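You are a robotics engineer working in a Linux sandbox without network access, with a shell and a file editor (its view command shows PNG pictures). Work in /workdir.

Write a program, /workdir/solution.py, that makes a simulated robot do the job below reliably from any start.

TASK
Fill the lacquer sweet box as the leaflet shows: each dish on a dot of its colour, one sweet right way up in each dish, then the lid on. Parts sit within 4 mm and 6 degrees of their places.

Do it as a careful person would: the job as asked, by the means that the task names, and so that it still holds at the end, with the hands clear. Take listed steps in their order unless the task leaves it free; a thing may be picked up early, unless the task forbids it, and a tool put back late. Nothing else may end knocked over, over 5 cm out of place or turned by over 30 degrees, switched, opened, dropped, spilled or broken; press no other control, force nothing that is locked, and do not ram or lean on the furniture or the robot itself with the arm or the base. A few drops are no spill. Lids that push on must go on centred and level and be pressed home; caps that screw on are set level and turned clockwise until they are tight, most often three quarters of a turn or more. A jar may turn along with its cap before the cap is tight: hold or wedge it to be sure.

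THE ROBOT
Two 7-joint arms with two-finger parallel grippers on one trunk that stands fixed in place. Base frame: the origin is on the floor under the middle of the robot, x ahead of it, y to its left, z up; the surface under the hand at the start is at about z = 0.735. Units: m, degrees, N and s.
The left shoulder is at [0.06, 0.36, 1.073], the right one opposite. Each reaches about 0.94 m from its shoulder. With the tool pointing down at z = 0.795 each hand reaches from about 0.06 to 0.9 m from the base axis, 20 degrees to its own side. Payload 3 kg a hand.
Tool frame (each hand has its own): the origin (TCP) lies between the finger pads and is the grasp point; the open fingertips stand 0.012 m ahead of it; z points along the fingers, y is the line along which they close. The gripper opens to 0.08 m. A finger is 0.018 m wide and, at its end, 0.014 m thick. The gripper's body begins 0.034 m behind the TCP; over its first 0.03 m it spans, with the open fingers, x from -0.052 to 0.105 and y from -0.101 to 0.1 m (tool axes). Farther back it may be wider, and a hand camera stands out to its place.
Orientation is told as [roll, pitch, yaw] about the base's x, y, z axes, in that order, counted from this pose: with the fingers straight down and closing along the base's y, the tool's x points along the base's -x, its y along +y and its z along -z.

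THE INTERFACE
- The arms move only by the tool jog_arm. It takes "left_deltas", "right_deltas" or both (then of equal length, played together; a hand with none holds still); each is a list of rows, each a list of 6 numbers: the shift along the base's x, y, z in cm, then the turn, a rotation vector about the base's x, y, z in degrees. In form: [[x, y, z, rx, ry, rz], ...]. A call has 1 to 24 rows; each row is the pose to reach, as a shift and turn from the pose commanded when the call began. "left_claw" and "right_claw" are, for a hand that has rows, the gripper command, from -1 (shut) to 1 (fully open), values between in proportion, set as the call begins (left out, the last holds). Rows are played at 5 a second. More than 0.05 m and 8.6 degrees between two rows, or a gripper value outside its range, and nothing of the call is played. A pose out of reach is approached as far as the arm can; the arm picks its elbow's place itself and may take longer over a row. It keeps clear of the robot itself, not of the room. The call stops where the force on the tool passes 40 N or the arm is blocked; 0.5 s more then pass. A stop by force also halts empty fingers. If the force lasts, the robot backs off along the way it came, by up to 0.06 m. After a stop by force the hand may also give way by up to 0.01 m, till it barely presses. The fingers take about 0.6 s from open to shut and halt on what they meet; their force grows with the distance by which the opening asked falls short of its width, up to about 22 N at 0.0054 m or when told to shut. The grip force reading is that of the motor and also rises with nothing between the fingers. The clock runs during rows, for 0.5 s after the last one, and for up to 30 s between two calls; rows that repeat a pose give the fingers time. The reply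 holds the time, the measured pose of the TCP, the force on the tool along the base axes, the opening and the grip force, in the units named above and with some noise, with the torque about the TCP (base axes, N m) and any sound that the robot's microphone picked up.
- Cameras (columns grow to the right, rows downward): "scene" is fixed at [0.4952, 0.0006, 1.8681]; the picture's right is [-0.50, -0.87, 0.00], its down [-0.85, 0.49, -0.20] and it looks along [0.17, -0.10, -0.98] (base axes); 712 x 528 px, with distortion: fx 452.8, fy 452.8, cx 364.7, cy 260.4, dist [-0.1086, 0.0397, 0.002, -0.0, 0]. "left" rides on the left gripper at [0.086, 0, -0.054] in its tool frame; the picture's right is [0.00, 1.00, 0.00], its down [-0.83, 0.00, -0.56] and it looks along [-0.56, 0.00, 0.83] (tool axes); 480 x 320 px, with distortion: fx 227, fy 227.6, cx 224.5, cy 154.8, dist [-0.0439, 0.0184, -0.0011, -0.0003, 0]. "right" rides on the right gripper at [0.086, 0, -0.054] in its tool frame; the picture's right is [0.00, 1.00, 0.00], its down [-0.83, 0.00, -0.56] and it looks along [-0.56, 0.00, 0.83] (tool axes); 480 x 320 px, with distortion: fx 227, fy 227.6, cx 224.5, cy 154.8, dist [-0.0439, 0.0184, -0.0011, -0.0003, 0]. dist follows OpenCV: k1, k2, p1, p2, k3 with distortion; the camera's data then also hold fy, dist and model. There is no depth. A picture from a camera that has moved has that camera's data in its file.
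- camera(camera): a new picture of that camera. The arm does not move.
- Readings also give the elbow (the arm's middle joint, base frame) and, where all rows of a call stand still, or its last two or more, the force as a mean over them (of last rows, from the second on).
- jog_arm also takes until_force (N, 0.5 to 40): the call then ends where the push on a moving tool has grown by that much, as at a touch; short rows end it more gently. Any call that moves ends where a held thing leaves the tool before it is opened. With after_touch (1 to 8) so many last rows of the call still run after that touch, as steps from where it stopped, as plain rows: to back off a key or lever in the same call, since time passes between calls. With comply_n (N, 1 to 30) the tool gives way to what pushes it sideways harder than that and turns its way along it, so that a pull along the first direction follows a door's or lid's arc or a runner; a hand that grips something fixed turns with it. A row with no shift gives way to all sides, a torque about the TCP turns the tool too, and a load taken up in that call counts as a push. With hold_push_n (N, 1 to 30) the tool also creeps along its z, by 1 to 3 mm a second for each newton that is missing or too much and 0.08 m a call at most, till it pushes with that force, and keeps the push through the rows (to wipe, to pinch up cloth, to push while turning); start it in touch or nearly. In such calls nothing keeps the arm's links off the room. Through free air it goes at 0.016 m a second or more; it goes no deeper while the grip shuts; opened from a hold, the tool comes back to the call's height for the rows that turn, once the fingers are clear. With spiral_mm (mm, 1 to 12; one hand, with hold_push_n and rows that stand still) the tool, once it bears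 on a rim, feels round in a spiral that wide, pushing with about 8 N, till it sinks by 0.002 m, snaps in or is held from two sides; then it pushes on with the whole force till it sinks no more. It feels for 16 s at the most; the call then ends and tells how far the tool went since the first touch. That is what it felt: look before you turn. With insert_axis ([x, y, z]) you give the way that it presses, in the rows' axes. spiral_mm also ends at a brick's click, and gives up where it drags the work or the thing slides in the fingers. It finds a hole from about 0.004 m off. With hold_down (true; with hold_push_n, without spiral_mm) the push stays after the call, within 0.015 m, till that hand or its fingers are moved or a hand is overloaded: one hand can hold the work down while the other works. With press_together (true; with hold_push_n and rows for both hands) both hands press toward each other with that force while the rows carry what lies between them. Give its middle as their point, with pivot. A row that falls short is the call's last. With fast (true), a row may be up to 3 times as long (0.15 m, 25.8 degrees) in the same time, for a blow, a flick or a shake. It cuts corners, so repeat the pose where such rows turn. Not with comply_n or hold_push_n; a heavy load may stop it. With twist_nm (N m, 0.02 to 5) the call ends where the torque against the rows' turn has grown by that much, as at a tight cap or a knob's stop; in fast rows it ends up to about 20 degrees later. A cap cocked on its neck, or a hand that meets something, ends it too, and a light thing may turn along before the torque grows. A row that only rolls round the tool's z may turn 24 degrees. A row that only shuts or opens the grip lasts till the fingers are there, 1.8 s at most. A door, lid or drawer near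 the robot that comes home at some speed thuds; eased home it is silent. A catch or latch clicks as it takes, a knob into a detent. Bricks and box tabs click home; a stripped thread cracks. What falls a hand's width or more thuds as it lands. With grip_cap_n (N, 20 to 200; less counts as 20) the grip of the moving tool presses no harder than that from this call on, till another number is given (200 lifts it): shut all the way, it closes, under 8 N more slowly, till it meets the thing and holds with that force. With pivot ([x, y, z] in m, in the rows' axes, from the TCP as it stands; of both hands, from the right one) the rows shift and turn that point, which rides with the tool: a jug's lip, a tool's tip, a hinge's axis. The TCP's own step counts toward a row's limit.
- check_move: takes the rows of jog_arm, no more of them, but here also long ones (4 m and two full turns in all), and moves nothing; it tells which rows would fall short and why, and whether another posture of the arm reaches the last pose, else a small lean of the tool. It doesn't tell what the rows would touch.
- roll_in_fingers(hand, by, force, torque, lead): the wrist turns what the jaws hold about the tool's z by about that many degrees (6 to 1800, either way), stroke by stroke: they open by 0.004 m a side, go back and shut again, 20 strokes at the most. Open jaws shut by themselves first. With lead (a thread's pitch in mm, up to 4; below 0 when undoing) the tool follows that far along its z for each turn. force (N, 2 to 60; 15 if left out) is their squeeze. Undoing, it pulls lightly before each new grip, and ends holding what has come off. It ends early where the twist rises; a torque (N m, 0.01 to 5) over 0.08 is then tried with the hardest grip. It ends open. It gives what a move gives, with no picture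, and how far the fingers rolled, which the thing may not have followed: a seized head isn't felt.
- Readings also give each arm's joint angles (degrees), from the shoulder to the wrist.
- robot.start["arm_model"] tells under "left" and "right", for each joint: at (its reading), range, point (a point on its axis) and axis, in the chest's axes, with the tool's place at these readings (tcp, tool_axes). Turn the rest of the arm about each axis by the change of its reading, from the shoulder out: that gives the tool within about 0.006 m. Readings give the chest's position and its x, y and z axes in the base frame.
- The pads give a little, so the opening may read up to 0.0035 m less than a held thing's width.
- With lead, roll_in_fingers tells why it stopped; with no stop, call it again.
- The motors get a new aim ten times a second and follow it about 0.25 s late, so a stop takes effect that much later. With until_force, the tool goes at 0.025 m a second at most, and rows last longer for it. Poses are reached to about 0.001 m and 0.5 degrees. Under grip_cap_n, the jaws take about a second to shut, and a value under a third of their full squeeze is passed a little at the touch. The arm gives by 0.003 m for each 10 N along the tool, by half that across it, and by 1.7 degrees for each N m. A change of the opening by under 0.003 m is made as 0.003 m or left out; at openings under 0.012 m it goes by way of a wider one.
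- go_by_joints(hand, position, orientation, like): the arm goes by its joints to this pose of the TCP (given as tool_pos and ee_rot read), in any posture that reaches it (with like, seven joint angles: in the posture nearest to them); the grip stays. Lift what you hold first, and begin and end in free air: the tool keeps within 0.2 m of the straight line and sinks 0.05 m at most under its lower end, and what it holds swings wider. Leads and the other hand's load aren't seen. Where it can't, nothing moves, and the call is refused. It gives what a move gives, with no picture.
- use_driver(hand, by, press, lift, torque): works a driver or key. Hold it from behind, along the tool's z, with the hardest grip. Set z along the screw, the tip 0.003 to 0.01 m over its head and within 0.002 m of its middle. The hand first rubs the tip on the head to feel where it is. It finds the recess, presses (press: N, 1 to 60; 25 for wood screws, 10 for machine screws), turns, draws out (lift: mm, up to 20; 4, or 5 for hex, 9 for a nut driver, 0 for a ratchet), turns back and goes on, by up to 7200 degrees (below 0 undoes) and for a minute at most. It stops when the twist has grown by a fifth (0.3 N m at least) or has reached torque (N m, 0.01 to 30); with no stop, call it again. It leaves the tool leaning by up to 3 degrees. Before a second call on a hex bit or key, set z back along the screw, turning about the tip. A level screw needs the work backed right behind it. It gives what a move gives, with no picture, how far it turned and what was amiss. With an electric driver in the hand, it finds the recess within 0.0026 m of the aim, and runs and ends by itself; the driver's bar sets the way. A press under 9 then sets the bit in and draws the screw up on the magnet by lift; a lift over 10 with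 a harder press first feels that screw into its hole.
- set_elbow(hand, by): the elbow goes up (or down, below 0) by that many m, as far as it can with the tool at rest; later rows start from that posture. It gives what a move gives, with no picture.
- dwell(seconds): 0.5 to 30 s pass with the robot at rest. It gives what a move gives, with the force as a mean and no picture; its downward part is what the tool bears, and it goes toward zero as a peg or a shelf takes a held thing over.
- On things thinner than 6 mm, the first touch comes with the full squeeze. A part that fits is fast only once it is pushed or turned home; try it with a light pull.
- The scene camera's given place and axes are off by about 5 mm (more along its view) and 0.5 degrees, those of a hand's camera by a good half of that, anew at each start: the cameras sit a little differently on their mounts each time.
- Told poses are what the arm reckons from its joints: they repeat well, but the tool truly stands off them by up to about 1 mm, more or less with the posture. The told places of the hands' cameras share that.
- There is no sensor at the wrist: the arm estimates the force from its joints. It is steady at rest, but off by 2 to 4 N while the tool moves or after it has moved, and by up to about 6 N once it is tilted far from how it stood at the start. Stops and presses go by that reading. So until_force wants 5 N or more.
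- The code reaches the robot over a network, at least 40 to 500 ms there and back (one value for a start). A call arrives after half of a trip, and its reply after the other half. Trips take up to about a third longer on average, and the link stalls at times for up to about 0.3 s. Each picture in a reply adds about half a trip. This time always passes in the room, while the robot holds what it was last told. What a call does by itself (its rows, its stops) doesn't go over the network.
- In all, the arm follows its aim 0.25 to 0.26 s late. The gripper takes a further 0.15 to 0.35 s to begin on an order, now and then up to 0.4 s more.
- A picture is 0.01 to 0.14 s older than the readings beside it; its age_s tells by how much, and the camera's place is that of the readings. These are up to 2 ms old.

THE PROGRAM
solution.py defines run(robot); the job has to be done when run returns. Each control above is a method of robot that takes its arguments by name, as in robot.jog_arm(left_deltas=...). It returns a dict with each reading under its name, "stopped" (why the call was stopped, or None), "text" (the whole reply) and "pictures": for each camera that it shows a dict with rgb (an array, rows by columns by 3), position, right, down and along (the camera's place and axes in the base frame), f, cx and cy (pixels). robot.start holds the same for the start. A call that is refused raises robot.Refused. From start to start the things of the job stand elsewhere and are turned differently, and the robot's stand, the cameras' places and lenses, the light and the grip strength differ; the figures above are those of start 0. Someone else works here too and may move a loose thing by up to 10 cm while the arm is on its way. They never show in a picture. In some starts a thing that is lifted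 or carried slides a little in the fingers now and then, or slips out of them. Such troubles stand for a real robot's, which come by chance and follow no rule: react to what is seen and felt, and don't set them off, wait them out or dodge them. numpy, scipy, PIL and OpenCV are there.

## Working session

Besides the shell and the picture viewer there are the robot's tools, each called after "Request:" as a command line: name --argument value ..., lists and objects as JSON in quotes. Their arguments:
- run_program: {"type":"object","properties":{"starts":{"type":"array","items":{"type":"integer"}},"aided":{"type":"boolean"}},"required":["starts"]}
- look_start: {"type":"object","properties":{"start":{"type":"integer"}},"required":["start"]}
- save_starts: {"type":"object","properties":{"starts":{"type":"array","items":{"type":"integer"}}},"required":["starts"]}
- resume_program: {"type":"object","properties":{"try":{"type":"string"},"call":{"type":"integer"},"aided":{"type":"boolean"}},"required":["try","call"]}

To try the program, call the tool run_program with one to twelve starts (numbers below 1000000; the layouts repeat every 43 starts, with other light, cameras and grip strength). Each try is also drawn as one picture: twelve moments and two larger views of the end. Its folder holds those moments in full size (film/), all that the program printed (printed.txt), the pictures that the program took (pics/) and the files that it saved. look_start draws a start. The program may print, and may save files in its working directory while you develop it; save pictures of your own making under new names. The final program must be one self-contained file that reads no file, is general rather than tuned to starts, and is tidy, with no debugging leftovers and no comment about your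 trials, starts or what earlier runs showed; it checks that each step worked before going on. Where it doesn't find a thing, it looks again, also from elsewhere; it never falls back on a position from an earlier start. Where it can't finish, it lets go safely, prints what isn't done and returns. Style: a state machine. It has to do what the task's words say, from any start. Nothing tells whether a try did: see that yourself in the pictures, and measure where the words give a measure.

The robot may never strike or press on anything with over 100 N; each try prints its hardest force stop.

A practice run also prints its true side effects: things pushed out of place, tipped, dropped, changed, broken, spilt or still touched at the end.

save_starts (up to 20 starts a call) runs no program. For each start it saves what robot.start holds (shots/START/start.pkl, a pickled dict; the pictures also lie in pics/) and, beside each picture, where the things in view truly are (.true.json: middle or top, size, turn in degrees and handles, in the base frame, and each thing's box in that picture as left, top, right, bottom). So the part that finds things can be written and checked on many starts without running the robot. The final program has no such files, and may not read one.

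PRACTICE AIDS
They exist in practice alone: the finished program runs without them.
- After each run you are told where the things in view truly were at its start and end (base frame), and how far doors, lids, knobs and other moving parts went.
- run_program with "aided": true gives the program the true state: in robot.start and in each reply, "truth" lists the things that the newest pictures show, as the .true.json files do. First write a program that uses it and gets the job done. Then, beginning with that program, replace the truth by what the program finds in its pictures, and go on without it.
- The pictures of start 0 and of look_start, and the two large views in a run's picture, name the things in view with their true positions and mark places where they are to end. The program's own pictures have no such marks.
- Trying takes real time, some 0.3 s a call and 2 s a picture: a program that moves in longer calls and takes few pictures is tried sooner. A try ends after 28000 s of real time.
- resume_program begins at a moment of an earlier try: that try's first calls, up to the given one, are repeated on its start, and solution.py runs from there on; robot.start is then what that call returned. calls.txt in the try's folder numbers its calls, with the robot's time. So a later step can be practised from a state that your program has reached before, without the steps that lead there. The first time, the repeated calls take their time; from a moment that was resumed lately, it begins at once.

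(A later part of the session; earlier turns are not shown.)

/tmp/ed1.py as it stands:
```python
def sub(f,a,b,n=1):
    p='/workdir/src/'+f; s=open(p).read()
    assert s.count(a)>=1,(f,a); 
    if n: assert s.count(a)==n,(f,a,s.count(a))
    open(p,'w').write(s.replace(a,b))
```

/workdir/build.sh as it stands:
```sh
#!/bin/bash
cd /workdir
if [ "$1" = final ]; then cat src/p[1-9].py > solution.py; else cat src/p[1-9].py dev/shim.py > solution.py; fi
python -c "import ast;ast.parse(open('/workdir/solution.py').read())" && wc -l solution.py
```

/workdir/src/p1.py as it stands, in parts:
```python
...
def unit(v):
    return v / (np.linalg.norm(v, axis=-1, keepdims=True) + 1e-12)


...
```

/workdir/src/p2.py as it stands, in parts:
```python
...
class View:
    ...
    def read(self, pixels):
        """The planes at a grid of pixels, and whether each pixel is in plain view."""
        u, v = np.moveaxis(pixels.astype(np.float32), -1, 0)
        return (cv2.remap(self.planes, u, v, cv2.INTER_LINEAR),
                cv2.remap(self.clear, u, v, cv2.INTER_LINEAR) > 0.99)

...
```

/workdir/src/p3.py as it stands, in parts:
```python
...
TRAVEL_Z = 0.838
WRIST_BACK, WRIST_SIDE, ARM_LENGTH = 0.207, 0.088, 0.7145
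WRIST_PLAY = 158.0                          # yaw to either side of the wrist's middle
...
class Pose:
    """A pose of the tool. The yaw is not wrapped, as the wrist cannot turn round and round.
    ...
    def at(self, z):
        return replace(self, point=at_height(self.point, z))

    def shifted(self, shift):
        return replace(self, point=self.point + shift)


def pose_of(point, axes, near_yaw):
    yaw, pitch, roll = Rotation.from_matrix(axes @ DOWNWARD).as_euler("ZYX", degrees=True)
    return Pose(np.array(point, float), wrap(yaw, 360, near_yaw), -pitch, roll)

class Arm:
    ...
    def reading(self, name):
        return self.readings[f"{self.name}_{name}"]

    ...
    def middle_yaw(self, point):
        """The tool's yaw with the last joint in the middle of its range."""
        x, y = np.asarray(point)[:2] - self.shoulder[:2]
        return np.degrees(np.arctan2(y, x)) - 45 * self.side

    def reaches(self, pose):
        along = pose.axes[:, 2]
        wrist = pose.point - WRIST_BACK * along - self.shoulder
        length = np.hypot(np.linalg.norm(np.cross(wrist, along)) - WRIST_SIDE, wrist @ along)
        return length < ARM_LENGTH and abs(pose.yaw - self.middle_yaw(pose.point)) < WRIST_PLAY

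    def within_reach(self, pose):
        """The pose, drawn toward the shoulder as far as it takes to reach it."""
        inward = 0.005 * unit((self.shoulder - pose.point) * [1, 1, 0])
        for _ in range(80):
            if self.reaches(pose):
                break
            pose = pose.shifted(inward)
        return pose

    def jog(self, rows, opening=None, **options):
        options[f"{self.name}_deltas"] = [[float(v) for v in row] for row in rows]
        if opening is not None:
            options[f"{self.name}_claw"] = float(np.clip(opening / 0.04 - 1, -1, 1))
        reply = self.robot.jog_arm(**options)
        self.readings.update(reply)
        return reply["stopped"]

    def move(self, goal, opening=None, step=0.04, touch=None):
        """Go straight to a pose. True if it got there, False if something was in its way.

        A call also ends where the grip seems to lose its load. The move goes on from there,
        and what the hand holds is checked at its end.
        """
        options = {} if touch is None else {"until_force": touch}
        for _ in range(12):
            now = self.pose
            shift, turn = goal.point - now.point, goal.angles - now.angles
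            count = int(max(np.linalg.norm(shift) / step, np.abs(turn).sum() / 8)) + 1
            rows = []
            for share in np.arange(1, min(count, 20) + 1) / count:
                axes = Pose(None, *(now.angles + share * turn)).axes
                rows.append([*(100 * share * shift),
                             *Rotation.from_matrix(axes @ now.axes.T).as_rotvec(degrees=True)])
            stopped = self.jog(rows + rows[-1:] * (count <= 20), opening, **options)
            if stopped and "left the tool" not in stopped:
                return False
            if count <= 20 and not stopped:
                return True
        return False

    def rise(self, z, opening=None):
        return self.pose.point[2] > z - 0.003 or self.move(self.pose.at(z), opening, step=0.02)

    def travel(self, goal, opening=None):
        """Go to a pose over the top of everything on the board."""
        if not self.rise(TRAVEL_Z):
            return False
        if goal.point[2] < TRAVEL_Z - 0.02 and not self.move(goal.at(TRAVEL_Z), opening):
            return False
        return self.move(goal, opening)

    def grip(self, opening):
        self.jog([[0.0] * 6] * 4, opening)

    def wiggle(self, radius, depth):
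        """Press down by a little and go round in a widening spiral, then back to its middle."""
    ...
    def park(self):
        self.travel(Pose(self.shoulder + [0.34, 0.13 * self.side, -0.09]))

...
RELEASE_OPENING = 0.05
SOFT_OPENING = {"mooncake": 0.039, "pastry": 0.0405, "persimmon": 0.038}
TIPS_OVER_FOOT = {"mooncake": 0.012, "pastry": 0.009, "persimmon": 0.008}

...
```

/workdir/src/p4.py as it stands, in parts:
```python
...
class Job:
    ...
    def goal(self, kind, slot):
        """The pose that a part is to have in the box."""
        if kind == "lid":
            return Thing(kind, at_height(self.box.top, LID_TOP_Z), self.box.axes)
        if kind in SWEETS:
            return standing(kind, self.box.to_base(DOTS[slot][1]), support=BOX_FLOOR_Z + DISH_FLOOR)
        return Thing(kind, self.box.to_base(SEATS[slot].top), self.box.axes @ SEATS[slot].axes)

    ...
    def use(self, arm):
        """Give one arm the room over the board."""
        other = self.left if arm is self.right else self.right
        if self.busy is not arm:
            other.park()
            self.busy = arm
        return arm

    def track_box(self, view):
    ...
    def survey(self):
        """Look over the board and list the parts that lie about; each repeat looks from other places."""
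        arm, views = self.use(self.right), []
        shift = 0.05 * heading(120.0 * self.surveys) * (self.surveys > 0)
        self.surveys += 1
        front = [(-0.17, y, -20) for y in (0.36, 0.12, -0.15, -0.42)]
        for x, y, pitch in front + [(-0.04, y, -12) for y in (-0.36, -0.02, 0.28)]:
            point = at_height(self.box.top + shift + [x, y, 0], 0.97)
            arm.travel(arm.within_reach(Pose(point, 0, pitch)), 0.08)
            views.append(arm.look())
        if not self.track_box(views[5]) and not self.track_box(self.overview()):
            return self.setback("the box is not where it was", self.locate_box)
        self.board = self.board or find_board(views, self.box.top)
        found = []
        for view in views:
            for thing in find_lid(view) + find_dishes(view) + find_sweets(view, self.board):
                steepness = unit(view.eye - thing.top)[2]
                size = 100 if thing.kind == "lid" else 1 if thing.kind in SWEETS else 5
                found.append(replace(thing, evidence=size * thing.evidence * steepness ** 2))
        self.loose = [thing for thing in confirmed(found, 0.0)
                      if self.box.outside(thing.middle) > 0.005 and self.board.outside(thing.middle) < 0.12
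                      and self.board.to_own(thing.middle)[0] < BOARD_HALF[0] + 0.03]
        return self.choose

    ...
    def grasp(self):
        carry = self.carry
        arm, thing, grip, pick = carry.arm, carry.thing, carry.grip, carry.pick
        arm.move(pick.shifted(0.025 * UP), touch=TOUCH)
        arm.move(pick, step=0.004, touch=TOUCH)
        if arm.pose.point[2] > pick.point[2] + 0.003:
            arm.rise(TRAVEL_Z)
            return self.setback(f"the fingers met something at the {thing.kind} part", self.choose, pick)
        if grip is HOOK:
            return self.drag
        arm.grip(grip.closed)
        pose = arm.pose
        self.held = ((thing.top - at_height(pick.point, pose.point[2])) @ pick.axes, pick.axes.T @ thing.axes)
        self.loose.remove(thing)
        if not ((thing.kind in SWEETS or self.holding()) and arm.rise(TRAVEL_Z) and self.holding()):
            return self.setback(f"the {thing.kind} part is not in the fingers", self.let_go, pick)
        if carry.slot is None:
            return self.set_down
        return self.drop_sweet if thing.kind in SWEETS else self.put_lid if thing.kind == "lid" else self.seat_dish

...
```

```bash
cd /workdir; cp -r src /tmp/src_bak_025; cat > /tmp/e.py <<'E'
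exec(open('/tmp/ed1.py').read())
sub('p3.py','''    def shifted(self, shift):
        return replace(self, point=self.point + shift)
''','''    def shifted(self, shift):
        return replace(self, point=self.point + shift)

    def toward(self, other, share):
        return Pose(self.point + share * (other.point - self.point),
                    *(self.angles + share * (other.angles - self.angles)))
''')
sub('p3.py','''    def reaches(self, pose):
        along = pose.axes[:, 2]
        wrist = pose.point - WRIST_BACK * along - self.shoulder
        length = np.hypot(np.linalg.norm(np.cross(wrist, along)) - WRIST_SIDE, wrist @ along)
        return length < ARM_LENGTH and abs(pose.yaw - self.middle_yaw(pose.point)) < WRIST_PLAY

    def within_reach(self, pose):
        """The pose, drawn toward the shoulder as far as it takes to reach it."""
        inward = 0.005 * unit((self.shoulder - pose.point) * [1, 1, 0])
        for _ in range(80):
            if self.reaches(pose):
                break
            pose = pose.shifted(inward)
        return pose
''','''    def stretch(self, pose):
        """The distance from the shoulder to the wrist."""
        along = pose.axes[:, 2]
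        wrist = pose.point - WRIST_BACK * along - self.shoulder
        return np.hypot(np.linalg.norm(np.cross(wrist, along)) - WRIST_SIDE, wrist @ along)

    def reaches(self, pose):
        return self.stretch(pose) < ARM_LENGTH and abs(pose.yaw - self.middle_yaw(pose.point)) < WRIST_PLAY

    def drawn_in(self, pose, length):
        return pose.shifted(length * unit((self.shoulder - pose.point) * [1, 1, 0]))

    def within_reach(self, pose):
        """The pose, drawn toward the shoulder as far as it takes to reach it."""
        for length in np.arange(0, 0.4, 0.005):
            if self.stretch(self.drawn_in(pose, length)) < ARM_LENGTH - 0.002:
                break
        return self.drawn_in(pose, length)

    def detour(self, goal):
        """Poses to pass where the straight way leads out of reach: the hand then turns nearer the shoulder."""
        for length in np.arange(0, 0.3, 0.03):
            first, last = self.drawn_in(self.pose, length), self.drawn_in(goal, length)
            if max(self.stretch(first.toward(last, share)) for share in np.linspace(0.05, 0.95, 19)) < ARM_LENGTH:
                break
        return [first, last] if length else []
''')
sub('p3.py','''        """Go straight to a pose. True if it got there, False if something was in its way.
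''','''        """Go straight to a pose. True if it got there.
''')
sub('p3.py','''        for _ in range(12):
            now = self.pose
            shift, turn = goal.point - now.point, goal.angles - now.angles
            count = int(max(np.linalg.norm(shift) / step, np.abs(turn).sum() / 8)) + 1
            rows = []
            for share in np.arange(1, min(count, 20) + 1) / count:
                axes = Pose(None, *(now.angles + share * turn)).axes
                rows.append([*(100 * share * shift),
                             *Rotation.from_matrix(axes @ now.axes.T).as_rotvec(degrees=True)])
            stopped = self.jog(rows + rows[-1:] * (count <= 20), opening, **options)
            if stopped and "left the tool" not in stopped:
                return False
            if count <= 20 and not stopped:
                return True
        return False
''','''        for _ in range(8):
            now = self.pose
            count = int(max(np.linalg.norm(goal.point - now.point) / step,
                            np.abs(goal.angles - now.angles).sum() / 8)) + 1
            poses = [now.toward(goal, (k + 1) / count) for k in range(min(count, 20))]
            rows = [[*(100 * (pose.point - now.point)),
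                     *Rotation.from_matrix(pose.axes @ now.axes.T).as_rotvec(degrees=True)] for pose in poses]
            stopped = self.jog(rows + rows[-1:] * (count <= 20), opening, **options)
            if stopped and "left the tool" not in stopped:
                return False
            if count <= 20 and not stopped:
                return self.is_at(goal)
        return False

    def is_at(self, goal):
        now = self.pose
        return np.linalg.norm(goal.point - now.point) < 0.007 and np.abs(goal.angles - now.angles).max() < 4
''')
sub('p3.py','''        if not self.rise(TRAVEL_Z):
            return False
        if goal.point[2] < TRAVEL_Z - 0.02 and not self.move(goal.at(TRAVEL_Z), opening):
            return False
        return self.move(goal, opening)
''','''        if not self.rise(TRAVEL_Z):
            return False
        way = [goal.at(TRAVEL_Z), goal] if goal.point[2] < TRAVEL_Z - 0.02 else [goal]
        return all(self.move(pose, opening) for pose in self.detour(way[0]) + way)

    def lift_elbow(self):
        """Over many moves the elbow drifts sideways, toward postures that reach less far."""
        if abs(self.reading("joint angles")[2]) > 20:
            self.readings.update(self.robot.set_elbow(hand=self.name, by=0.2))
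''')
sub('p3.py','''SOFT_OPENING = {"mooncake": 0.039, "pastry": 0.0405, "persimmon": 0.038}
''','''SOFT_OPENING = {"mooncake": 0.039, "pastry": 0.0418, "persimmon": 0.038}
FIRMER = 0.001      # a pastry dents easily, so it is gripped this much tighter only after a miss
''')
sub('p4.py','''            other.park()
            self.busy = arm
''','''            other.park()
            self.busy = arm
        arm.lift_elbow()
''')
sub('p4.py','''        arm.grip(grip.closed)
''','''        arm.grip(grip.closed - FIRMER * (thing.kind == "pastry" and bool(self.tried)))
''')
sub('p4.py','''        for x, y, pitch in front + [(-0.04, y, -12) for y in (-0.36, -0.02, 0.28)]:''',
'''        for x, y, pitch in front + [(-0.04, -0.36, -12), (-0.04, -0.02, -12), (-0.04, 0.22, -12), (-0.04, 0.34, 6)]:''')
E
python /tmp/e.py; ./build.sh; python dev/tp.py '[3,14,12]'
```

```text
1497 solution.py
3 [ 0.8  -0.13] 16s/5 ye0 L>pi4 L(8,0)>pi6 L>pi2(-14,0)[23] gr5 L(-0,4)>gr3 L>gr1(-10,10) mo4[10] mo6[10] mo2(10,0)[20] pa5[10] pa3[10] pa1(15,-0)[26] R>pe0[10] li0 
14 [ 0.8  -0.23] 12s/3 ye0 pi4 pi6 L>pi2 gr3 L>gr5 R(-35,0)hook[0.81 0.01]>L>gr1(-0,6) mo2[10] mo4[10] R>mo6[11] pa5[10] pa3[11] R>pa1(10,0)[21] R>pe0[10] li0 
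12 [ 0.8  -0.13] 12s/2 ye0 L>pi4 L>pi6 L>pi2(-14,0) gr3 L(-0,4)>gr5 L>gr1(-10,10) mo4[10] mo6[11] R>mo2(10,0)[20] pa5[10] R>pa3[10] R>pa1(15,-0)[27] R>pe0[10] li0 
```

Request:
run_program --starts '[3,10,14,27,12,31,36,40,13,15,18,19]' --aided true

```text
start 3: the program ran to its end; ended at 642 s after 306 calls; force stops 0; side effects: none; picture: runs/026_start3/film.png
truly, at the start (base frame, m): pink fan dish middle [0.856, 0.242, 0.761], turned -90.0 degrees; mooncake middle [0.631, -0.34, 0.759], turned -1.0 degrees; green fan dish middle [0.856, 0.1, 0.761], turned -90.0 degrees; white pastry middle [0.649, -0.205, 0.759], turned -51.0 degrees; pink fan dish middle [0.751, 0.1, 0.761], turned -90.0 degrees; mooncake middle [0.637, -0.484, 0.759], turned 176.0 degrees; green fan dish middle [0.751, 0.242, 0.761], turned -90.0 degrees; white pastry middle [0.622, -0.397, 0.759], turned -90.0 degrees; pink fan dish middle [0.646, 0.242, 0.761], turned -90.0 degrees; mooncake middle [0.574, -0.17, 0.759], turned -2.0 degrees; green fan dish middle [0.636, 0.102, 0.761], turned 86.0 degrees; white pastry middle [0.555, -0.6, 0.747], turned 128.0 degrees; yellow six-sided dish middle [0.58, -0.086, 0.761], turned 174.0 degrees; dried persimmon middle [0.553, -0.311, 0.751], turned -56.0 degrees; lacquer lid middle [0.792, -0.435, 0.768], turned -90.0 degrees; sweet box board middle [0.74, -0.13, 0.741], turned -90.0 degrees
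truly, at the end (base frame, m): pink fan dish middle [0.83, -0.184, 0.767], turned 29.0 degrees; mooncake middle [0.631, -0.34, 0.759], turned -1.0 degrees; green fan dish middle [0.767, -0.072, 0.767], turned -151.0 degrees; white pastry middle [0.649, -0.205, 0.759], turned -51.0 degrees; pink fan dish middle [0.734, -0.127, 0.767], turned -91.0 degrees; mooncake middle [0.637, -0.484, 0.759], turned 176.0 degrees; green fan dish middle [0.877, -0.128, 0.787], turned 89.0 degrees; white pastry middle [0.622, -0.397, 0.759], turned -90.0 degrees; pink fan dish middle [0.832, -0.073, 0.767], turned 149.0 degrees; mooncake middle [0.574, -0.17, 0.759], turned -2.0 degrees; green fan dish middle [0.766, -0.183, 0.767], turned -31.0 degrees; white pastry middle [0.555, -0.6, 0.747], turned 128.0 degrees; yellow six-sided dish middle [0.799, -0.128, 0.767], turned 149.0 degrees; dried persimmon middle [0.553, -0.311, 0.751], turned -56.0 degrees; lacquer lid middle [0.792, -0.435, 0.768], turned -90.0 degrees; eight-dot tile middle [0.467, 0.56, 0.74], turned 0.0 degrees
calls 306 clock 642.1 cpu 75 239:the dish and the box don't show together; 256:no green part is in sight; 272:no green part is in sight; 288:no green part is in sight ['not done: 1 x green', 'not done: 3 x mooncake', 'not done: 3 x pastry', 'not done: 1 x persimmon', 'not done: 1 x lid']

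start 10: the program ran to its end; ended at 1056 s after 581 calls; force stops 0; side effects: none; picture: runs/026_start10/film.png
truly, at the start (base frame, m): pink fan dish middle [0.856, 0.242, 0.761], turned -90.0 degrees; mooncake middle [0.553, -0.21, 0.754], turned -135.0 degrees; green fan dish middle [0.856, 0.1, 0.761], turned -90.0 degrees; white pastry middle [0.622, -0.105, 0.759], turned -90.0 degrees; pink fan dish middle [0.751, 0.1, 0.761], turned -90.0 degrees; mooncake middle [0.559, -0.566, 0.755], turned 70.0 degrees; green fan dish middle [0.751, 0.242, 0.761], turned -90.0 degrees; white pastry middle [0.573, -0.354, 0.759], turned -10.0 degrees; pink fan dish middle [0.646, 0.242, 0.761], turned -90.0 degrees; mooncake middle [0.644, -0.182, 0.759], turned 165.0 degrees; green fan dish middle [0.646, 0.1, 0.761], turned -90.0 degrees; white pastry middle [0.556, -0.478, 0.754], turned 141.0 degrees; yellow six-sided dish middle [0.643, -0.019, 0.761], turned -1.0 degrees; dried persimmon middle [0.559, -0.001, 0.752], turned -176.0 degrees; lacquer lid middle [0.792, -0.435, 0.768], turned -90.0 degrees; sweet box board middle [0.74, -0.13, 0.741], turned -90.0 degrees
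truly, at the end (base frame, m): green fan dish middle [0.862, -0.132, 0.767], turned 90.0 degrees; lacquer lid middle [0.798, -0.132, 0.803], turned -90.0 degrees; four-bamboo tile middle [0.68, 0.56, 0.74], turned -1.0 degrees; three-dot tile middle [0.711, 0.56, 0.74], turned 1.0 degrees; nine-bamboo tile middle [0.742, 0.56, 0.74], turned 0.0 degrees; one-dot tile middle [0.772, 0.56, 0.74], turned 1.0 degrees
calls 581 clock 1055.7 cpu 100 330:the mooncake part is not in the fingers; 375:the pastry part is not in the fingers; 453:the pastry part is not in the fingers; 482:the sweet and the box don't show together; 543:the persimmon part lies otherwise than thought []

start 14: the program ran to its end; ended at 721 s after 415 calls; force stops 0; side effects: none; picture: runs/026_start14/film.png
truly, at the start (base frame, m): pink fan dish middle [0.856, 0.142, 0.761], turned -90.0 degrees; mooncake middle [0.622, -0.424, 0.759], turned -90.0 degrees; green fan dish middle [0.87, -0.016, 0.761], turned -106.0 degrees; white pastry middle [0.622, -0.205, 0.759], turned -90.0 degrees; pink fan dish middle [0.753, -0.035, 0.761], turned -91.0 degrees; mooncake middle [0.552, -0.686, 0.753], turned -177.0 degrees; green fan dish middle [0.751, 0.142, 0.761], turned -90.0 degrees; white pastry middle [0.622, -0.497, 0.759], turned -90.0 degrees; pink fan dish middle [0.609, 0.149, 0.761], turned 163.0 degrees; mooncake middle [0.589, -0.284, 0.759], turned -153.0 degrees; green fan dish middle [0.646, 0.0, 0.761], turned -90.0 degrees; white pastry middle [0.56, -0.572, 0.755], turned -53.0 degrees; yellow six-sided dish middle [0.618, -0.125, 0.761], turned -90.0 degrees; dried persimmon middle [0.555, -0.409, 0.751], turned 98.0 degrees; lacquer lid middle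 [0.792, -0.535, 0.768], turned -90.0 degrees; sweet box board middle [0.74, -0.23, 0.741], turned -90.0 degrees
truly, at the end (base frame, m): green fan dish middle [0.863, -0.23, 0.767], turned 90.0 degrees; lacquer lid middle [0.798, -0.231, 0.803], turned -90.0 degrees; eight-dot tile middle [0.467, 0.46, 0.74], turned 0.0 degrees; nine-dot tile middle [0.498, 0.46, 0.74], turned 0.0 degrees; seven-dot tile middle [0.528, 0.46, 0.74], turned 0.0 degrees; six-dot tile middle [0.558, 0.46, 0.74], turned -1.0 degrees; five-dot tile middle [0.589, 0.46, 0.74], turned 0.0 degrees; one-bamboo tile middle [0.62, 0.46, 0.74], turned 0.0 degrees; four-dot tile middle [0.65, 0.46, 0.74], turned -1.0 degrees; four-bamboo tile middle [0.68, 0.46, 0.74], turned -1.0 degrees; three-dot tile middle [0.711, 0.46, 0.74], turned 1.0 degrees; two-bamboo tile middle [0.69, 0.631, 0.732], turned 7.0 degrees; nine-bamboo tile middle [0.742, 0.46, 0.74], turned 0.0 degrees; four-dot tile middle [0.729, 0.612, 0.732], turned 7.0 degrees; one-dot tile middle [0.772, 0.46, 0.74], turned 1.0 degrees
calls 415 clock 720.6 cpu 35 345:the pastry part lies otherwise than thought []

start 27: the program ran to its end; ended at 656 s after 343 calls; force stops 0; side effects: sb dish4 is still touched; picture: runs/026_start27/film.png
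truly, at the start (base frame, m): pink fan dish middle [0.856, 0.242, 0.761], turned -90.0 degrees; mooncake middle [0.558, -0.373, 0.755], turned -175.0 degrees; green fan dish middle [0.875, 0.086, 0.761], turned -130.0 degrees; white pastry middle [0.574, -0.306, 0.759], turned 111.0 degrees; pink fan dish middle [0.751, 0.1, 0.761], turned -90.0 degrees; mooncake middle [0.658, -0.629, 0.747], turned 111.0 degrees; green fan dish middle [0.748, 0.257, 0.761], turned -61.0 degrees; white pastry middle [0.585, -0.105, 0.759], turned 94.0 degrees; pink fan dish middle [0.646, 0.242, 0.761], turned -90.0 degrees; mooncake middle [0.652, -0.184, 0.759], turned 35.0 degrees; green fan dish middle [0.646, 0.1, 0.761], turned -90.0 degrees; white pastry middle [0.593, -0.498, 0.759], turned -86.0 degrees; yellow six-sided dish middle [0.593, -0.024, 0.761], turned 8.0 degrees; dried persimmon middle [0.559, -0.206, 0.752], turned -150.0 degrees; lacquer lid middle [0.792, -0.435, 0.768], turned -90.0 degrees; five-dot tile middle [0.589, 0.56, 0.74], turned 0.0 degrees
truly, at the end (base frame, m): pink fan dish middle [0.83, -0.187, 0.767], turned 30.0 degrees; mooncake middle [0.557, -0.373, 0.754], turned -175.0 degrees; green fan dish middle [0.766, -0.187, 0.767], turned -31.0 degrees; white pastry middle [0.574, -0.306, 0.759], turned 111.0 degrees; pink fan dish middle [0.733, -0.131, 0.767], turned -90.0 degrees; mooncake middle [0.658, -0.629, 0.747], turned 111.0 degrees; green fan dish middle [0.403, -0.488, 0.968], turned 180.0 degrees; white pastry middle [0.585, -0.105, 0.759], turned 94.0 degrees; pink fan dish middle [0.831, -0.074, 0.767], turned 150.0 degrees; mooncake middle [0.652, -0.184, 0.759], turned 35.0 degrees; green fan dish middle [0.765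, -0.075, 0.767], turned -150.0 degrees; white pastry middle [0.593, -0.498, 0.759], turned -86.0 degrees; yellow six-sided dish middle [0.798, -0.131, 0.767], turned 30.0 degrees; dried persimmon middle [0.558, -0.206, 0.752], turned -150.0 degrees; lacquer lid middle [0.792, -0.435, 0.768], turned -90.0 degrees; six-dot tile middle [0.558, 0.56, 0.74], turned -1.0 degrees
calls 343 clock 655.5 cpu 73 241:the green part is not in the fingers; 270:the green part is not in the fingers; 305:the dish and the box don't show together; 325:no green part is in sight ['not done: 1 x green', 'not done: 3 x mooncake', 'not done: 3 x pastry', 'not done: 1 x persimmon', 'not done: 1 x lid']

start 12: the program ran to its end; ended at 979 s after 527 calls; force stops 0; side effects: none; picture: runs/026_start12/film.png
truly, at the start (base frame, m): pink fan dish middle [0.856, 0.242, 0.761], turned -90.0 degrees; mooncake middle [0.6, -0.299, 0.759], turned -1.0 degrees; green fan dish middle [0.856, 0.1, 0.761], turned -90.0 degrees; white pastry middle [0.559, 0.148, 0.755], turned 112.0 degrees; pink fan dish middle [0.751, 0.1, 0.761], turned -90.0 degrees; mooncake middle [0.58, -0.593, 0.754], turned 35.0 degrees; green fan dish middle [0.751, 0.242, 0.761], turned -90.0 degrees; white pastry middle [0.552, -0.392, 0.753], turned 94.0 degrees; pink fan dish middle [0.629, 0.278, 0.761], turned 157.0 degrees; mooncake middle [0.631, -0.141, 0.759], turned 145.0 degrees; green fan dish middle [0.646, 0.1, 0.761], turned -90.0 degrees; white pastry middle [0.622, -0.47, 0.759], turned -90.0 degrees; yellow six-sided dish middle [0.618, -0.025, 0.761], turned -90.0 degrees; dried persimmon middle [0.553, -0.186, 0.751], turned 178.0 degrees; lacquer lid middle [0.792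, -0.435, 0.768], turned -90.0 degrees; sweet box board middle [0.74, -0.13, 0.741], turned -90.0 degrees
truly, at the end (base frame, m): white pastry middle [0.866, -0.132, 0.769], turned 146.0 degrees; green fan dish middle [0.863, -0.132, 0.767], turned 90.0 degrees; lacquer lid middle [0.798, -0.133, 0.803], turned -89.0 degrees; eight-dot tile middle [0.467, 0.56, 0.74], turned 0.0 degrees; nine-dot tile middle [0.498, 0.56, 0.74], turned 0.0 degrees; seven-dot tile middle [0.528, 0.56, 0.74], turned 0.0 degrees; six-dot tile middle [0.558, 0.56, 0.74], turned -1.0 degrees; nine-dot tile middle [0.36, 0.667, 0.74], turned -90.0 degrees; five-dot tile middle [0.589, 0.56, 0.74], turned 0.0 degrees; one-bamboo tile middle [0.62, 0.56, 0.74], turned 0.0 degrees; four-dot tile middle [0.65, 0.56, 0.74], turned -1.0 degrees; four-bamboo tile middle [0.68, 0.56, 0.74], turned -1.0 degrees; three-dot tile middle [0.711, 0.56, 0.74], turned 1.0 degrees; nine-bamboo tile middle [0.742, 0.56, 0.74], turned 0.0 degrees; one-dot tile middle [0.772, 0.56, 0.74], turned 1.0 degrees
calls 527 clock 978.6 cpu 70 33:the yellow part lies otherwise than thought; 391:the pastry part is not in the fingers; 429:the pastry part lies otherwise than thought; 438:the pastry part is not in the fingers []

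start 31: the program ran to its end; ended at 715 s after 405 calls; force stops 0; side effects: none; picture: runs/026_start31/film.png
truly, at the start (base frame, m): pink fan dish middle [0.856, 0.242, 0.761], turned -90.0 degrees; mooncake middle [0.622, -0.324, 0.759], turned -90.0 degrees; green fan dish middle [0.856, 0.1, 0.761], turned -90.0 degrees; white pastry middle [0.622, -0.105, 0.759], turned -90.0 degrees; pink fan dish middle [0.751, 0.1, 0.761], turned -90.0 degrees; mooncake middle [0.557, -0.541, 0.754], turned -100.0 degrees; green fan dish middle [0.751, 0.242, 0.761], turned -90.0 degrees; white pastry middle [0.641, -0.398, 0.759], turned -101.0 degrees; pink fan dish middle [0.634, 0.312, 0.761], turned 89.0 degrees; mooncake middle [0.622, -0.178, 0.759], turned -90.0 degrees; green fan dish middle [0.646, 0.1, 0.761], turned -90.0 degrees; white pastry middle [0.622, -0.47, 0.759], turned -90.0 degrees; yellow six-sided dish middle [0.618, -0.025, 0.761], turned -90.0 degrees; dried persimmon middle [0.578, -0.243, 0.757], turned 150.0 degrees; lacquer lid middle [0.792, -0.435, 0.768], turned -90.0 degrees; sweet box board middle [0.74, -0.13, 0.741], turned -90.0 degrees
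truly, at the end (base frame, m): green fan dish middle [0.861, -0.131, 0.767], turned 90.0 degrees; lacquer lid middle [0.798, -0.131, 0.803], turned -90.0 degrees; one-bamboo tile middle [0.62, 0.56, 0.74], turned 0.0 degrees; four-dot tile middle [0.65, 0.56, 0.74], turned -1.0 degrees; four-bamboo tile middle [0.68, 0.56, 0.74], turned -1.0 degrees; three-dot tile middle [0.711, 0.56, 0.74], turned 1.0 degrees; nine-bamboo tile middle [0.742, 0.56, 0.74], turned 0.0 degrees; one-dot tile middle [0.772, 0.56, 0.74], turned 1.0 degrees
calls 405 clock 714.9 cpu 38  []

start 36: the program ran to its end; ended at 728 s after 444 calls; force stops 0; side effects: none; picture: runs/026_start36/film.png
truly, at the start (base frame, m): pink fan dish middle [0.856, 0.242, 0.761], turned -90.0 degrees; mooncake middle [0.622, -0.324, 0.759], turned -90.0 degrees; green fan dish middle [0.856, 0.1, 0.761], turned -90.0 degrees; white pastry middle [0.618, -0.163, 0.759], turned -159.0 degrees; pink fan dish middle [0.751, 0.1, 0.761], turned -90.0 degrees; mooncake middle [0.645, -0.546, 0.759], turned 170.0 degrees; green fan dish middle [0.734, 0.271, 0.761], turned 70.0 degrees; white pastry middle [0.622, -0.397, 0.759], turned -90.0 degrees; pink fan dish middle [0.63, 0.241, 0.761], turned 101.0 degrees; mooncake middle [0.56, -0.247, 0.755], turned -90.0 degrees; green fan dish middle [0.646, 0.1, 0.761], turned -90.0 degrees; white pastry middle [0.551, -0.44, 0.753], turned 104.0 degrees; yellow six-sided dish middle [0.618, -0.025, 0.761], turned -90.0 degrees; dried persimmon middle [0.652, -0.254, 0.757], turned 86.0 degrees; lacquer lid middle [0.792, -0.435, 0.768], turned -90.0 degrees; sweet box board middle [0.74, -0.13, 0.741], turned -90.0 degrees
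truly, at the end (base frame, m): green fan dish middle [0.863, -0.13, 0.767], turned 90.0 degrees; lacquer lid middle [0.798, -0.13, 0.803], turned -90.0 degrees; nine-bamboo tile middle [0.742, 0.56, 0.74], turned 0.0 degrees
calls 444 clock 728.4 cpu 52 319:the pastry part is not in the fingers []

start 40: the program ran to its end; ended at 753 s after 431 calls; force stops 0; side effects: none; picture: runs/026_start40/film.png
truly, at the start (base frame, m): pink fan dish middle [0.856, 0.242, 0.761], turned -90.0 degrees; mooncake middle [0.622, -0.324, 0.759], turned -90.0 degrees; green fan dish middle [0.856, 0.1, 0.761], turned -90.0 degrees; white pastry middle [0.622, -0.105, 0.759], turned -90.0 degrees; pink fan dish middle [0.751, 0.1, 0.761], turned -90.0 degrees; mooncake middle [0.607, -0.527, 0.759], turned 163.0 degrees; green fan dish middle [0.751, 0.242, 0.761], turned -90.0 degrees; white pastry middle [0.613, -0.175, 0.759], turned 45.0 degrees; pink fan dish middle [0.652, 0.302, 0.761], turned 96.0 degrees; mooncake middle [0.556, -0.34, 0.754], turned 2.0 degrees; green fan dish middle [0.633, 0.115, 0.761], turned 94.0 degrees; white pastry middle [0.617, -0.62, 0.747], turned -26.0 degrees; yellow six-sided dish middle [0.618, -0.025, 0.761], turned -90.0 degrees; dried persimmon middle [0.649, -0.256, 0.757], turned -107.0 degrees; lacquer lid middle [0.792, -0.435, 0.768], turned -90.0 degrees; five-dot tile middle [0.589, 0.56, 0.74], turned 0.0 degrees
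truly, at the end (base frame, m): green fan dish middle [0.861, -0.13, 0.767], turned 90.0 degrees; lacquer lid middle [0.797, -0.132, 0.803], turned -90.0 degrees; eight-dot tile middle [0.467, 0.56, 0.74], turned 0.0 degrees; nine-dot tile middle [0.498, 0.56, 0.74], turned 0.0 degrees; seven-dot tile middle [0.528, 0.56, 0.74], turned 0.0 degrees; six-dot tile middle [0.558, 0.56, 0.74], turned -1.0 degrees; five-dot tile middle [0.589, 0.56, 0.74], turned 0.0 degrees; one-bamboo tile middle [0.62, 0.56, 0.74], turned 0.0 degrees; four-dot tile middle [0.65, 0.56, 0.74], turned -1.0 degrees; four-bamboo tile middle [0.68, 0.56, 0.74], turned -1.0 degrees; three-dot tile middle [0.711, 0.56, 0.74], turned 1.0 degrees; nine-bamboo tile middle [0.742, 0.56, 0.74], turned 0.0 degrees; one-dot tile middle [0.772, 0.56, 0.74], turned 1.0 degrees
calls 431 clock 752.6 cpu 50 357:the pastry part is not in the fingers []

start 13: the program ran to its end; ended at 713 s after 388 calls; force stops 0; side effects: none; picture: runs/026_start13/film.png
truly, at the start (base frame, m): pink fan dish middle [0.756, 0.242, 0.761], turned -90.0 degrees; mooncake middle [0.456, -0.367, 0.754], turned -113.0 degrees; green fan dish middle [0.756, 0.1, 0.761], turned -90.0 degrees; white pastry middle [0.515, -0.114, 0.759], turned 87.0 degrees; pink fan dish middle [0.651, 0.1, 0.761], turned -90.0 degrees; mooncake middle [0.457, -0.589, 0.754], turned 173.0 degrees; green fan dish middle [0.651, 0.242, 0.761], turned -90.0 degrees; white pastry middle [0.522, -0.397, 0.759], turned -90.0 degrees; pink fan dish middle [0.546, 0.242, 0.761], turned -90.0 degrees; mooncake middle [0.497, -0.187, 0.759], turned 121.0 degrees; green fan dish middle [0.546, 0.1, 0.761], turned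 -90.0 degrees; white pastry middle [0.493, -0.478, 0.759], turned 140.0 degrees; yellow six-sided dish middle [0.518, -0.025, 0.761], turned -90.0 degrees; dried persimmon middle [0.487, -0.261, 0.757], turned -164.0 degrees; lacquer lid middle [0.692, -0.435, 0.768], turned -90.0 degrees; sweet box board middle [0.64, -0.13, 0.741], turned -90.0 degrees
truly, at the end (base frame, m): green fan dish middle [0.763, -0.131, 0.767], turned 89.0 degrees; lacquer lid middle [0.7, -0.13, 0.803], turned -91.0 degrees; nine-dot tile middle [0.398, 0.56, 0.74], turned 0.0 degrees; eight-dot tile middle [0.367, 0.56, 0.74], turned 0.0 degrees; east seat drawer middle [0.55, 0.573, 0.595], slid to -0.0 (shut 0.0, open 0.115)
truly, parts that move: east seat drawer slides from 0 (shut) to 115 (open) mm: -0 at the start, -0 to -0 on the way, -0 at the end
calls 388 clock 712.9 cpu 34  []

start 15: the program ran to its end; ended at 723 s after 405 calls; force stops 0; side effects: none; picture: runs/026_start15/film.png
truly, at the start (base frame, m): pink fan dish middle [0.756, 0.092, 0.761], turned -90.0 degrees; mooncake middle [0.453, -0.474, 0.754], turned -116.0 degrees; green fan dish middle [0.756, -0.05, 0.761], turned -90.0 degrees; white pastry middle [0.522, -0.255, 0.759], turned -90.0 degrees; pink fan dish middle [0.651, -0.05, 0.761], turned -90.0 degrees; mooncake middle [0.518, -0.765, 0.747], turned -166.0 degrees; green fan dish middle [0.651, 0.092, 0.761], turned -90.0 degrees; white pastry middle [0.495, -0.544, 0.759], turned 157.0 degrees; pink fan dish middle [0.522, 0.1, 0.761], turned -30.0 degrees; mooncake middle [0.458, -0.268, 0.755], turned -11.0 degrees; green fan dish middle [0.546, -0.05, 0.761], turned -90.0 degrees; white pastry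 middle [0.459, -0.636, 0.755], turned -66.0 degrees; yellow six-sided dish middle [0.518, -0.175, 0.761], turned -90.0 degrees; dried persimmon middle [0.477, -0.394, 0.757], turned -25.0 degrees; lacquer lid middle [0.692, -0.585, 0.768], turned -90.0 degrees; sweet box board middle [0.64, -0.28, 0.741], turned -90.0 degrees
truly, at the end (base frame, m): pink fan dish middle [0.73, -0.224, 0.767], turned 150.0 degrees; green fan dish middle [0.762, -0.281, 0.767], turned 90.0 degrees; green fan dish middle [0.666, -0.225, 0.767], turned -150.0 degrees; green fan dish middle [0.666, -0.337, 0.767], turned -30.0 degrees; lacquer lid middle [0.698, -0.281, 0.803], turned -90.0 degrees; nine-dot tile middle [0.398, 0.41, 0.74], turned 0.0 degrees; seven-dot tile middle [0.428, 0.41, 0.74], turned 0.0 degrees; eight-dot tile middle [0.367, 0.41, 0.74], turned 0.0 degrees; six-dot tile middle [0.458, 0.41, 0.74], turned -1.0 degrees; five-dot tile middle [0.489, 0.41, 0.74], turned 0.0 degrees; nine-dot tile middle [0.26, 0.517, 0.74], turned -90.0 degrees; one-bamboo tile middle [0.519, 0.41, 0.74], turned 0.0 degrees; four-dot tile middle [0.55, 0.41, 0.74], turned -1.0 degrees; four-bamboo tile middle [0.58, 0.41, 0.74], turned -1.0 degrees; two-bamboo tile middle [0.59, 0.582, 0.732], turned 7.0 degrees; three-dot tile middle [0.611, 0.41, 0.74], turned 1.0 degrees
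calls 405 clock 722.5 cpu 46 51:the pink part lies otherwise than thought; 291:the pastry part is not in the fingers; 347:the pastry part lies otherwise than thought []

start 18: the program ran to its end; ended at 908 s after 496 calls; force stops 0; side effects: none; picture: runs/026_start18/film.png
truly, at the start (base frame, m): pink fan dish middle [0.756, 0.242, 0.761], turned -90.0 degrees; mooncake middle [0.54, -0.311, 0.759], turned 78.0 degrees; green fan dish middle [0.766, 0.088, 0.761], turned -63.0 degrees; white pastry middle [0.48, -0.115, 0.759], turned -25.0 degrees; pink fan dish middle [0.651, 0.1, 0.761], turned -90.0 degrees; mooncake middle [0.547, -0.612, 0.747], turned 26.0 degrees; green fan dish middle [0.651, 0.242, 0.761], turned -90.0 degrees; white pastry middle [0.522, -0.397, 0.759], turned -90.0 degrees; pink fan dish middle [0.529, 0.261, 0.761], turned 138.0 degrees; mooncake middle [0.454, -0.344, 0.754], turned -78.0 degrees; green fan dish middle [0.546, 0.1, 0.761], turned -90.0 degrees; white pastry middle [0.453, -0.499, 0.753], turned 27.0 degrees; yellow six-sided dish middle [0.518, -0.025, 0.761], turned -90.0 degrees; dried persimmon middle [0.459, -0.259, 0.752], turned -50.0 degrees; lacquer lid middle [0.692, -0.435, 0.768], turned -90.0 degrees; sweet box board middle [0.64, -0.13, 0.741], turned -90.0 degrees
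truly, at the end (base frame, m): green fan dish middle [0.763, -0.131, 0.767], turned 90.0 degrees; lacquer lid middle [0.699, -0.131, 0.803], turned -90.0 degrees; four-dot tile middle [0.55, 0.56, 0.74], turned -1.0 degrees; four-bamboo tile middle [0.58, 0.56, 0.74], turned -1.0 degrees; three-dot tile middle [0.611, 0.56, 0.74], turned 1.0 degrees; nine-bamboo tile middle [0.642, 0.56, 0.74], turned 0.0 degrees; one-dot tile middle [0.672, 0.56, 0.74], turned 1.0 degrees; six-dot tile middle [0.703, 0.56, 0.74], turned 1.0 degrees; two-bamboo tile middle [0.59, 0.732, 0.732], turned 7.0 degrees; four-dot tile middle [0.629, 0.712, 0.732], turned 7.0 degrees; six-dot tile middle [0.733, 0.56, 0.74], turned 1.0 degrees
calls 496 clock 907.8 cpu 77 158:the green part lies otherwise than thought; 293:the pastry part is not in the fingers; 358:the pastry part is not in the fingers; 387:the pastry part is not in the fingers; 423:the pastry part lies otherwise than thought; 458:the persimmon part lies otherwise than thought []

start 19: the program ran to its end; ended at 633 s after 379 calls; force stops 0; side effects: none; picture: runs/026_start19/film.png
truly, at the start (base frame, m): pink fan dish middle [0.706, 0.292, 0.761], turned -90.0 degrees; mooncake middle [0.406, -0.323, 0.754], turned 79.0 degrees; green fan dish middle [0.706, 0.15, 0.761], turned -90.0 degrees; white pastry middle [0.472, -0.055, 0.759], turned -90.0 degrees; pink fan dish middle [0.601, 0.15, 0.761], turned -90.0 degrees; mooncake middle [0.481, -0.574, 0.747], turned -100.0 degrees; green fan dish middle [0.601, 0.292, 0.761], turned -90.0 degrees; white pastry middle [0.472, -0.347, 0.759], turned -90.0 degrees; pink fan dish middle [0.496, 0.292, 0.761], turned -90.0 degrees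; mooncake middle [0.487, -0.264, 0.759], turned 103.0 degrees; green fan dish middle [0.496, 0.15, 0.761], turned -90.0 degrees; white pastry middle [0.411, -0.417, 0.756], turned 127.0 degrees; yellow six-sided dish middle [0.488, 0.02, 0.761], turned 86.0 degrees; dried persimmon middle [0.472, -0.201, 0.757], turned -90.0 degrees; lacquer lid middle [0.642, -0.385, 0.768], turned -90.0 degrees; lacquer sweet box middle [0.648, -0.08, 0.77], turned -90.0 degrees
truly, at the end (base frame, m): green fan dish middle [0.712, -0.082, 0.767], turned 90.0 degrees; lacquer lid middle [0.648, -0.082, 0.803], turned -90.0 degrees; six-dot tile middle [0.408, 0.61, 0.74], turned -1.0 degrees; seven-dot tile middle [0.378, 0.61, 0.74], turned 0.0 degrees; five-dot tile middle [0.439, 0.61, 0.74], turned 0.0 degrees; nine-dot tile middle [0.348, 0.61, 0.74], turned 0.0 degrees; one-bamboo tile middle [0.469, 0.61, 0.74], turned 0.0 degrees; eight-dot tile middle [0.317, 0.61, 0.74], turned 0.0 degrees; four-dot tile middle [0.5, 0.61, 0.74], turned -1.0 degrees; four-bamboo tile middle [0.53, 0.61, 0.74], turned -1.0 degrees; three-dot tile middle [0.561, 0.61, 0.74], turned 1.0 degrees; nine-bamboo tile middle [0.592, 0.61, 0.74], turned 0.0 degrees; one-dot tile middle [0.622, 0.61, 0.74], turned 1.0 degrees; six-dot tile middle [0.653, 0.61, 0.74], turned 1.0 degrees; nine-dot tile middle [0.21, 0.717, 0.74], turned -90.0 degrees; six-dot tile middle [0.683, 0.61, 0.74], turned 1.0 degrees
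calls 379 clock 633.2 cpu 33 322:the pastry part lies otherwise than thought []
```

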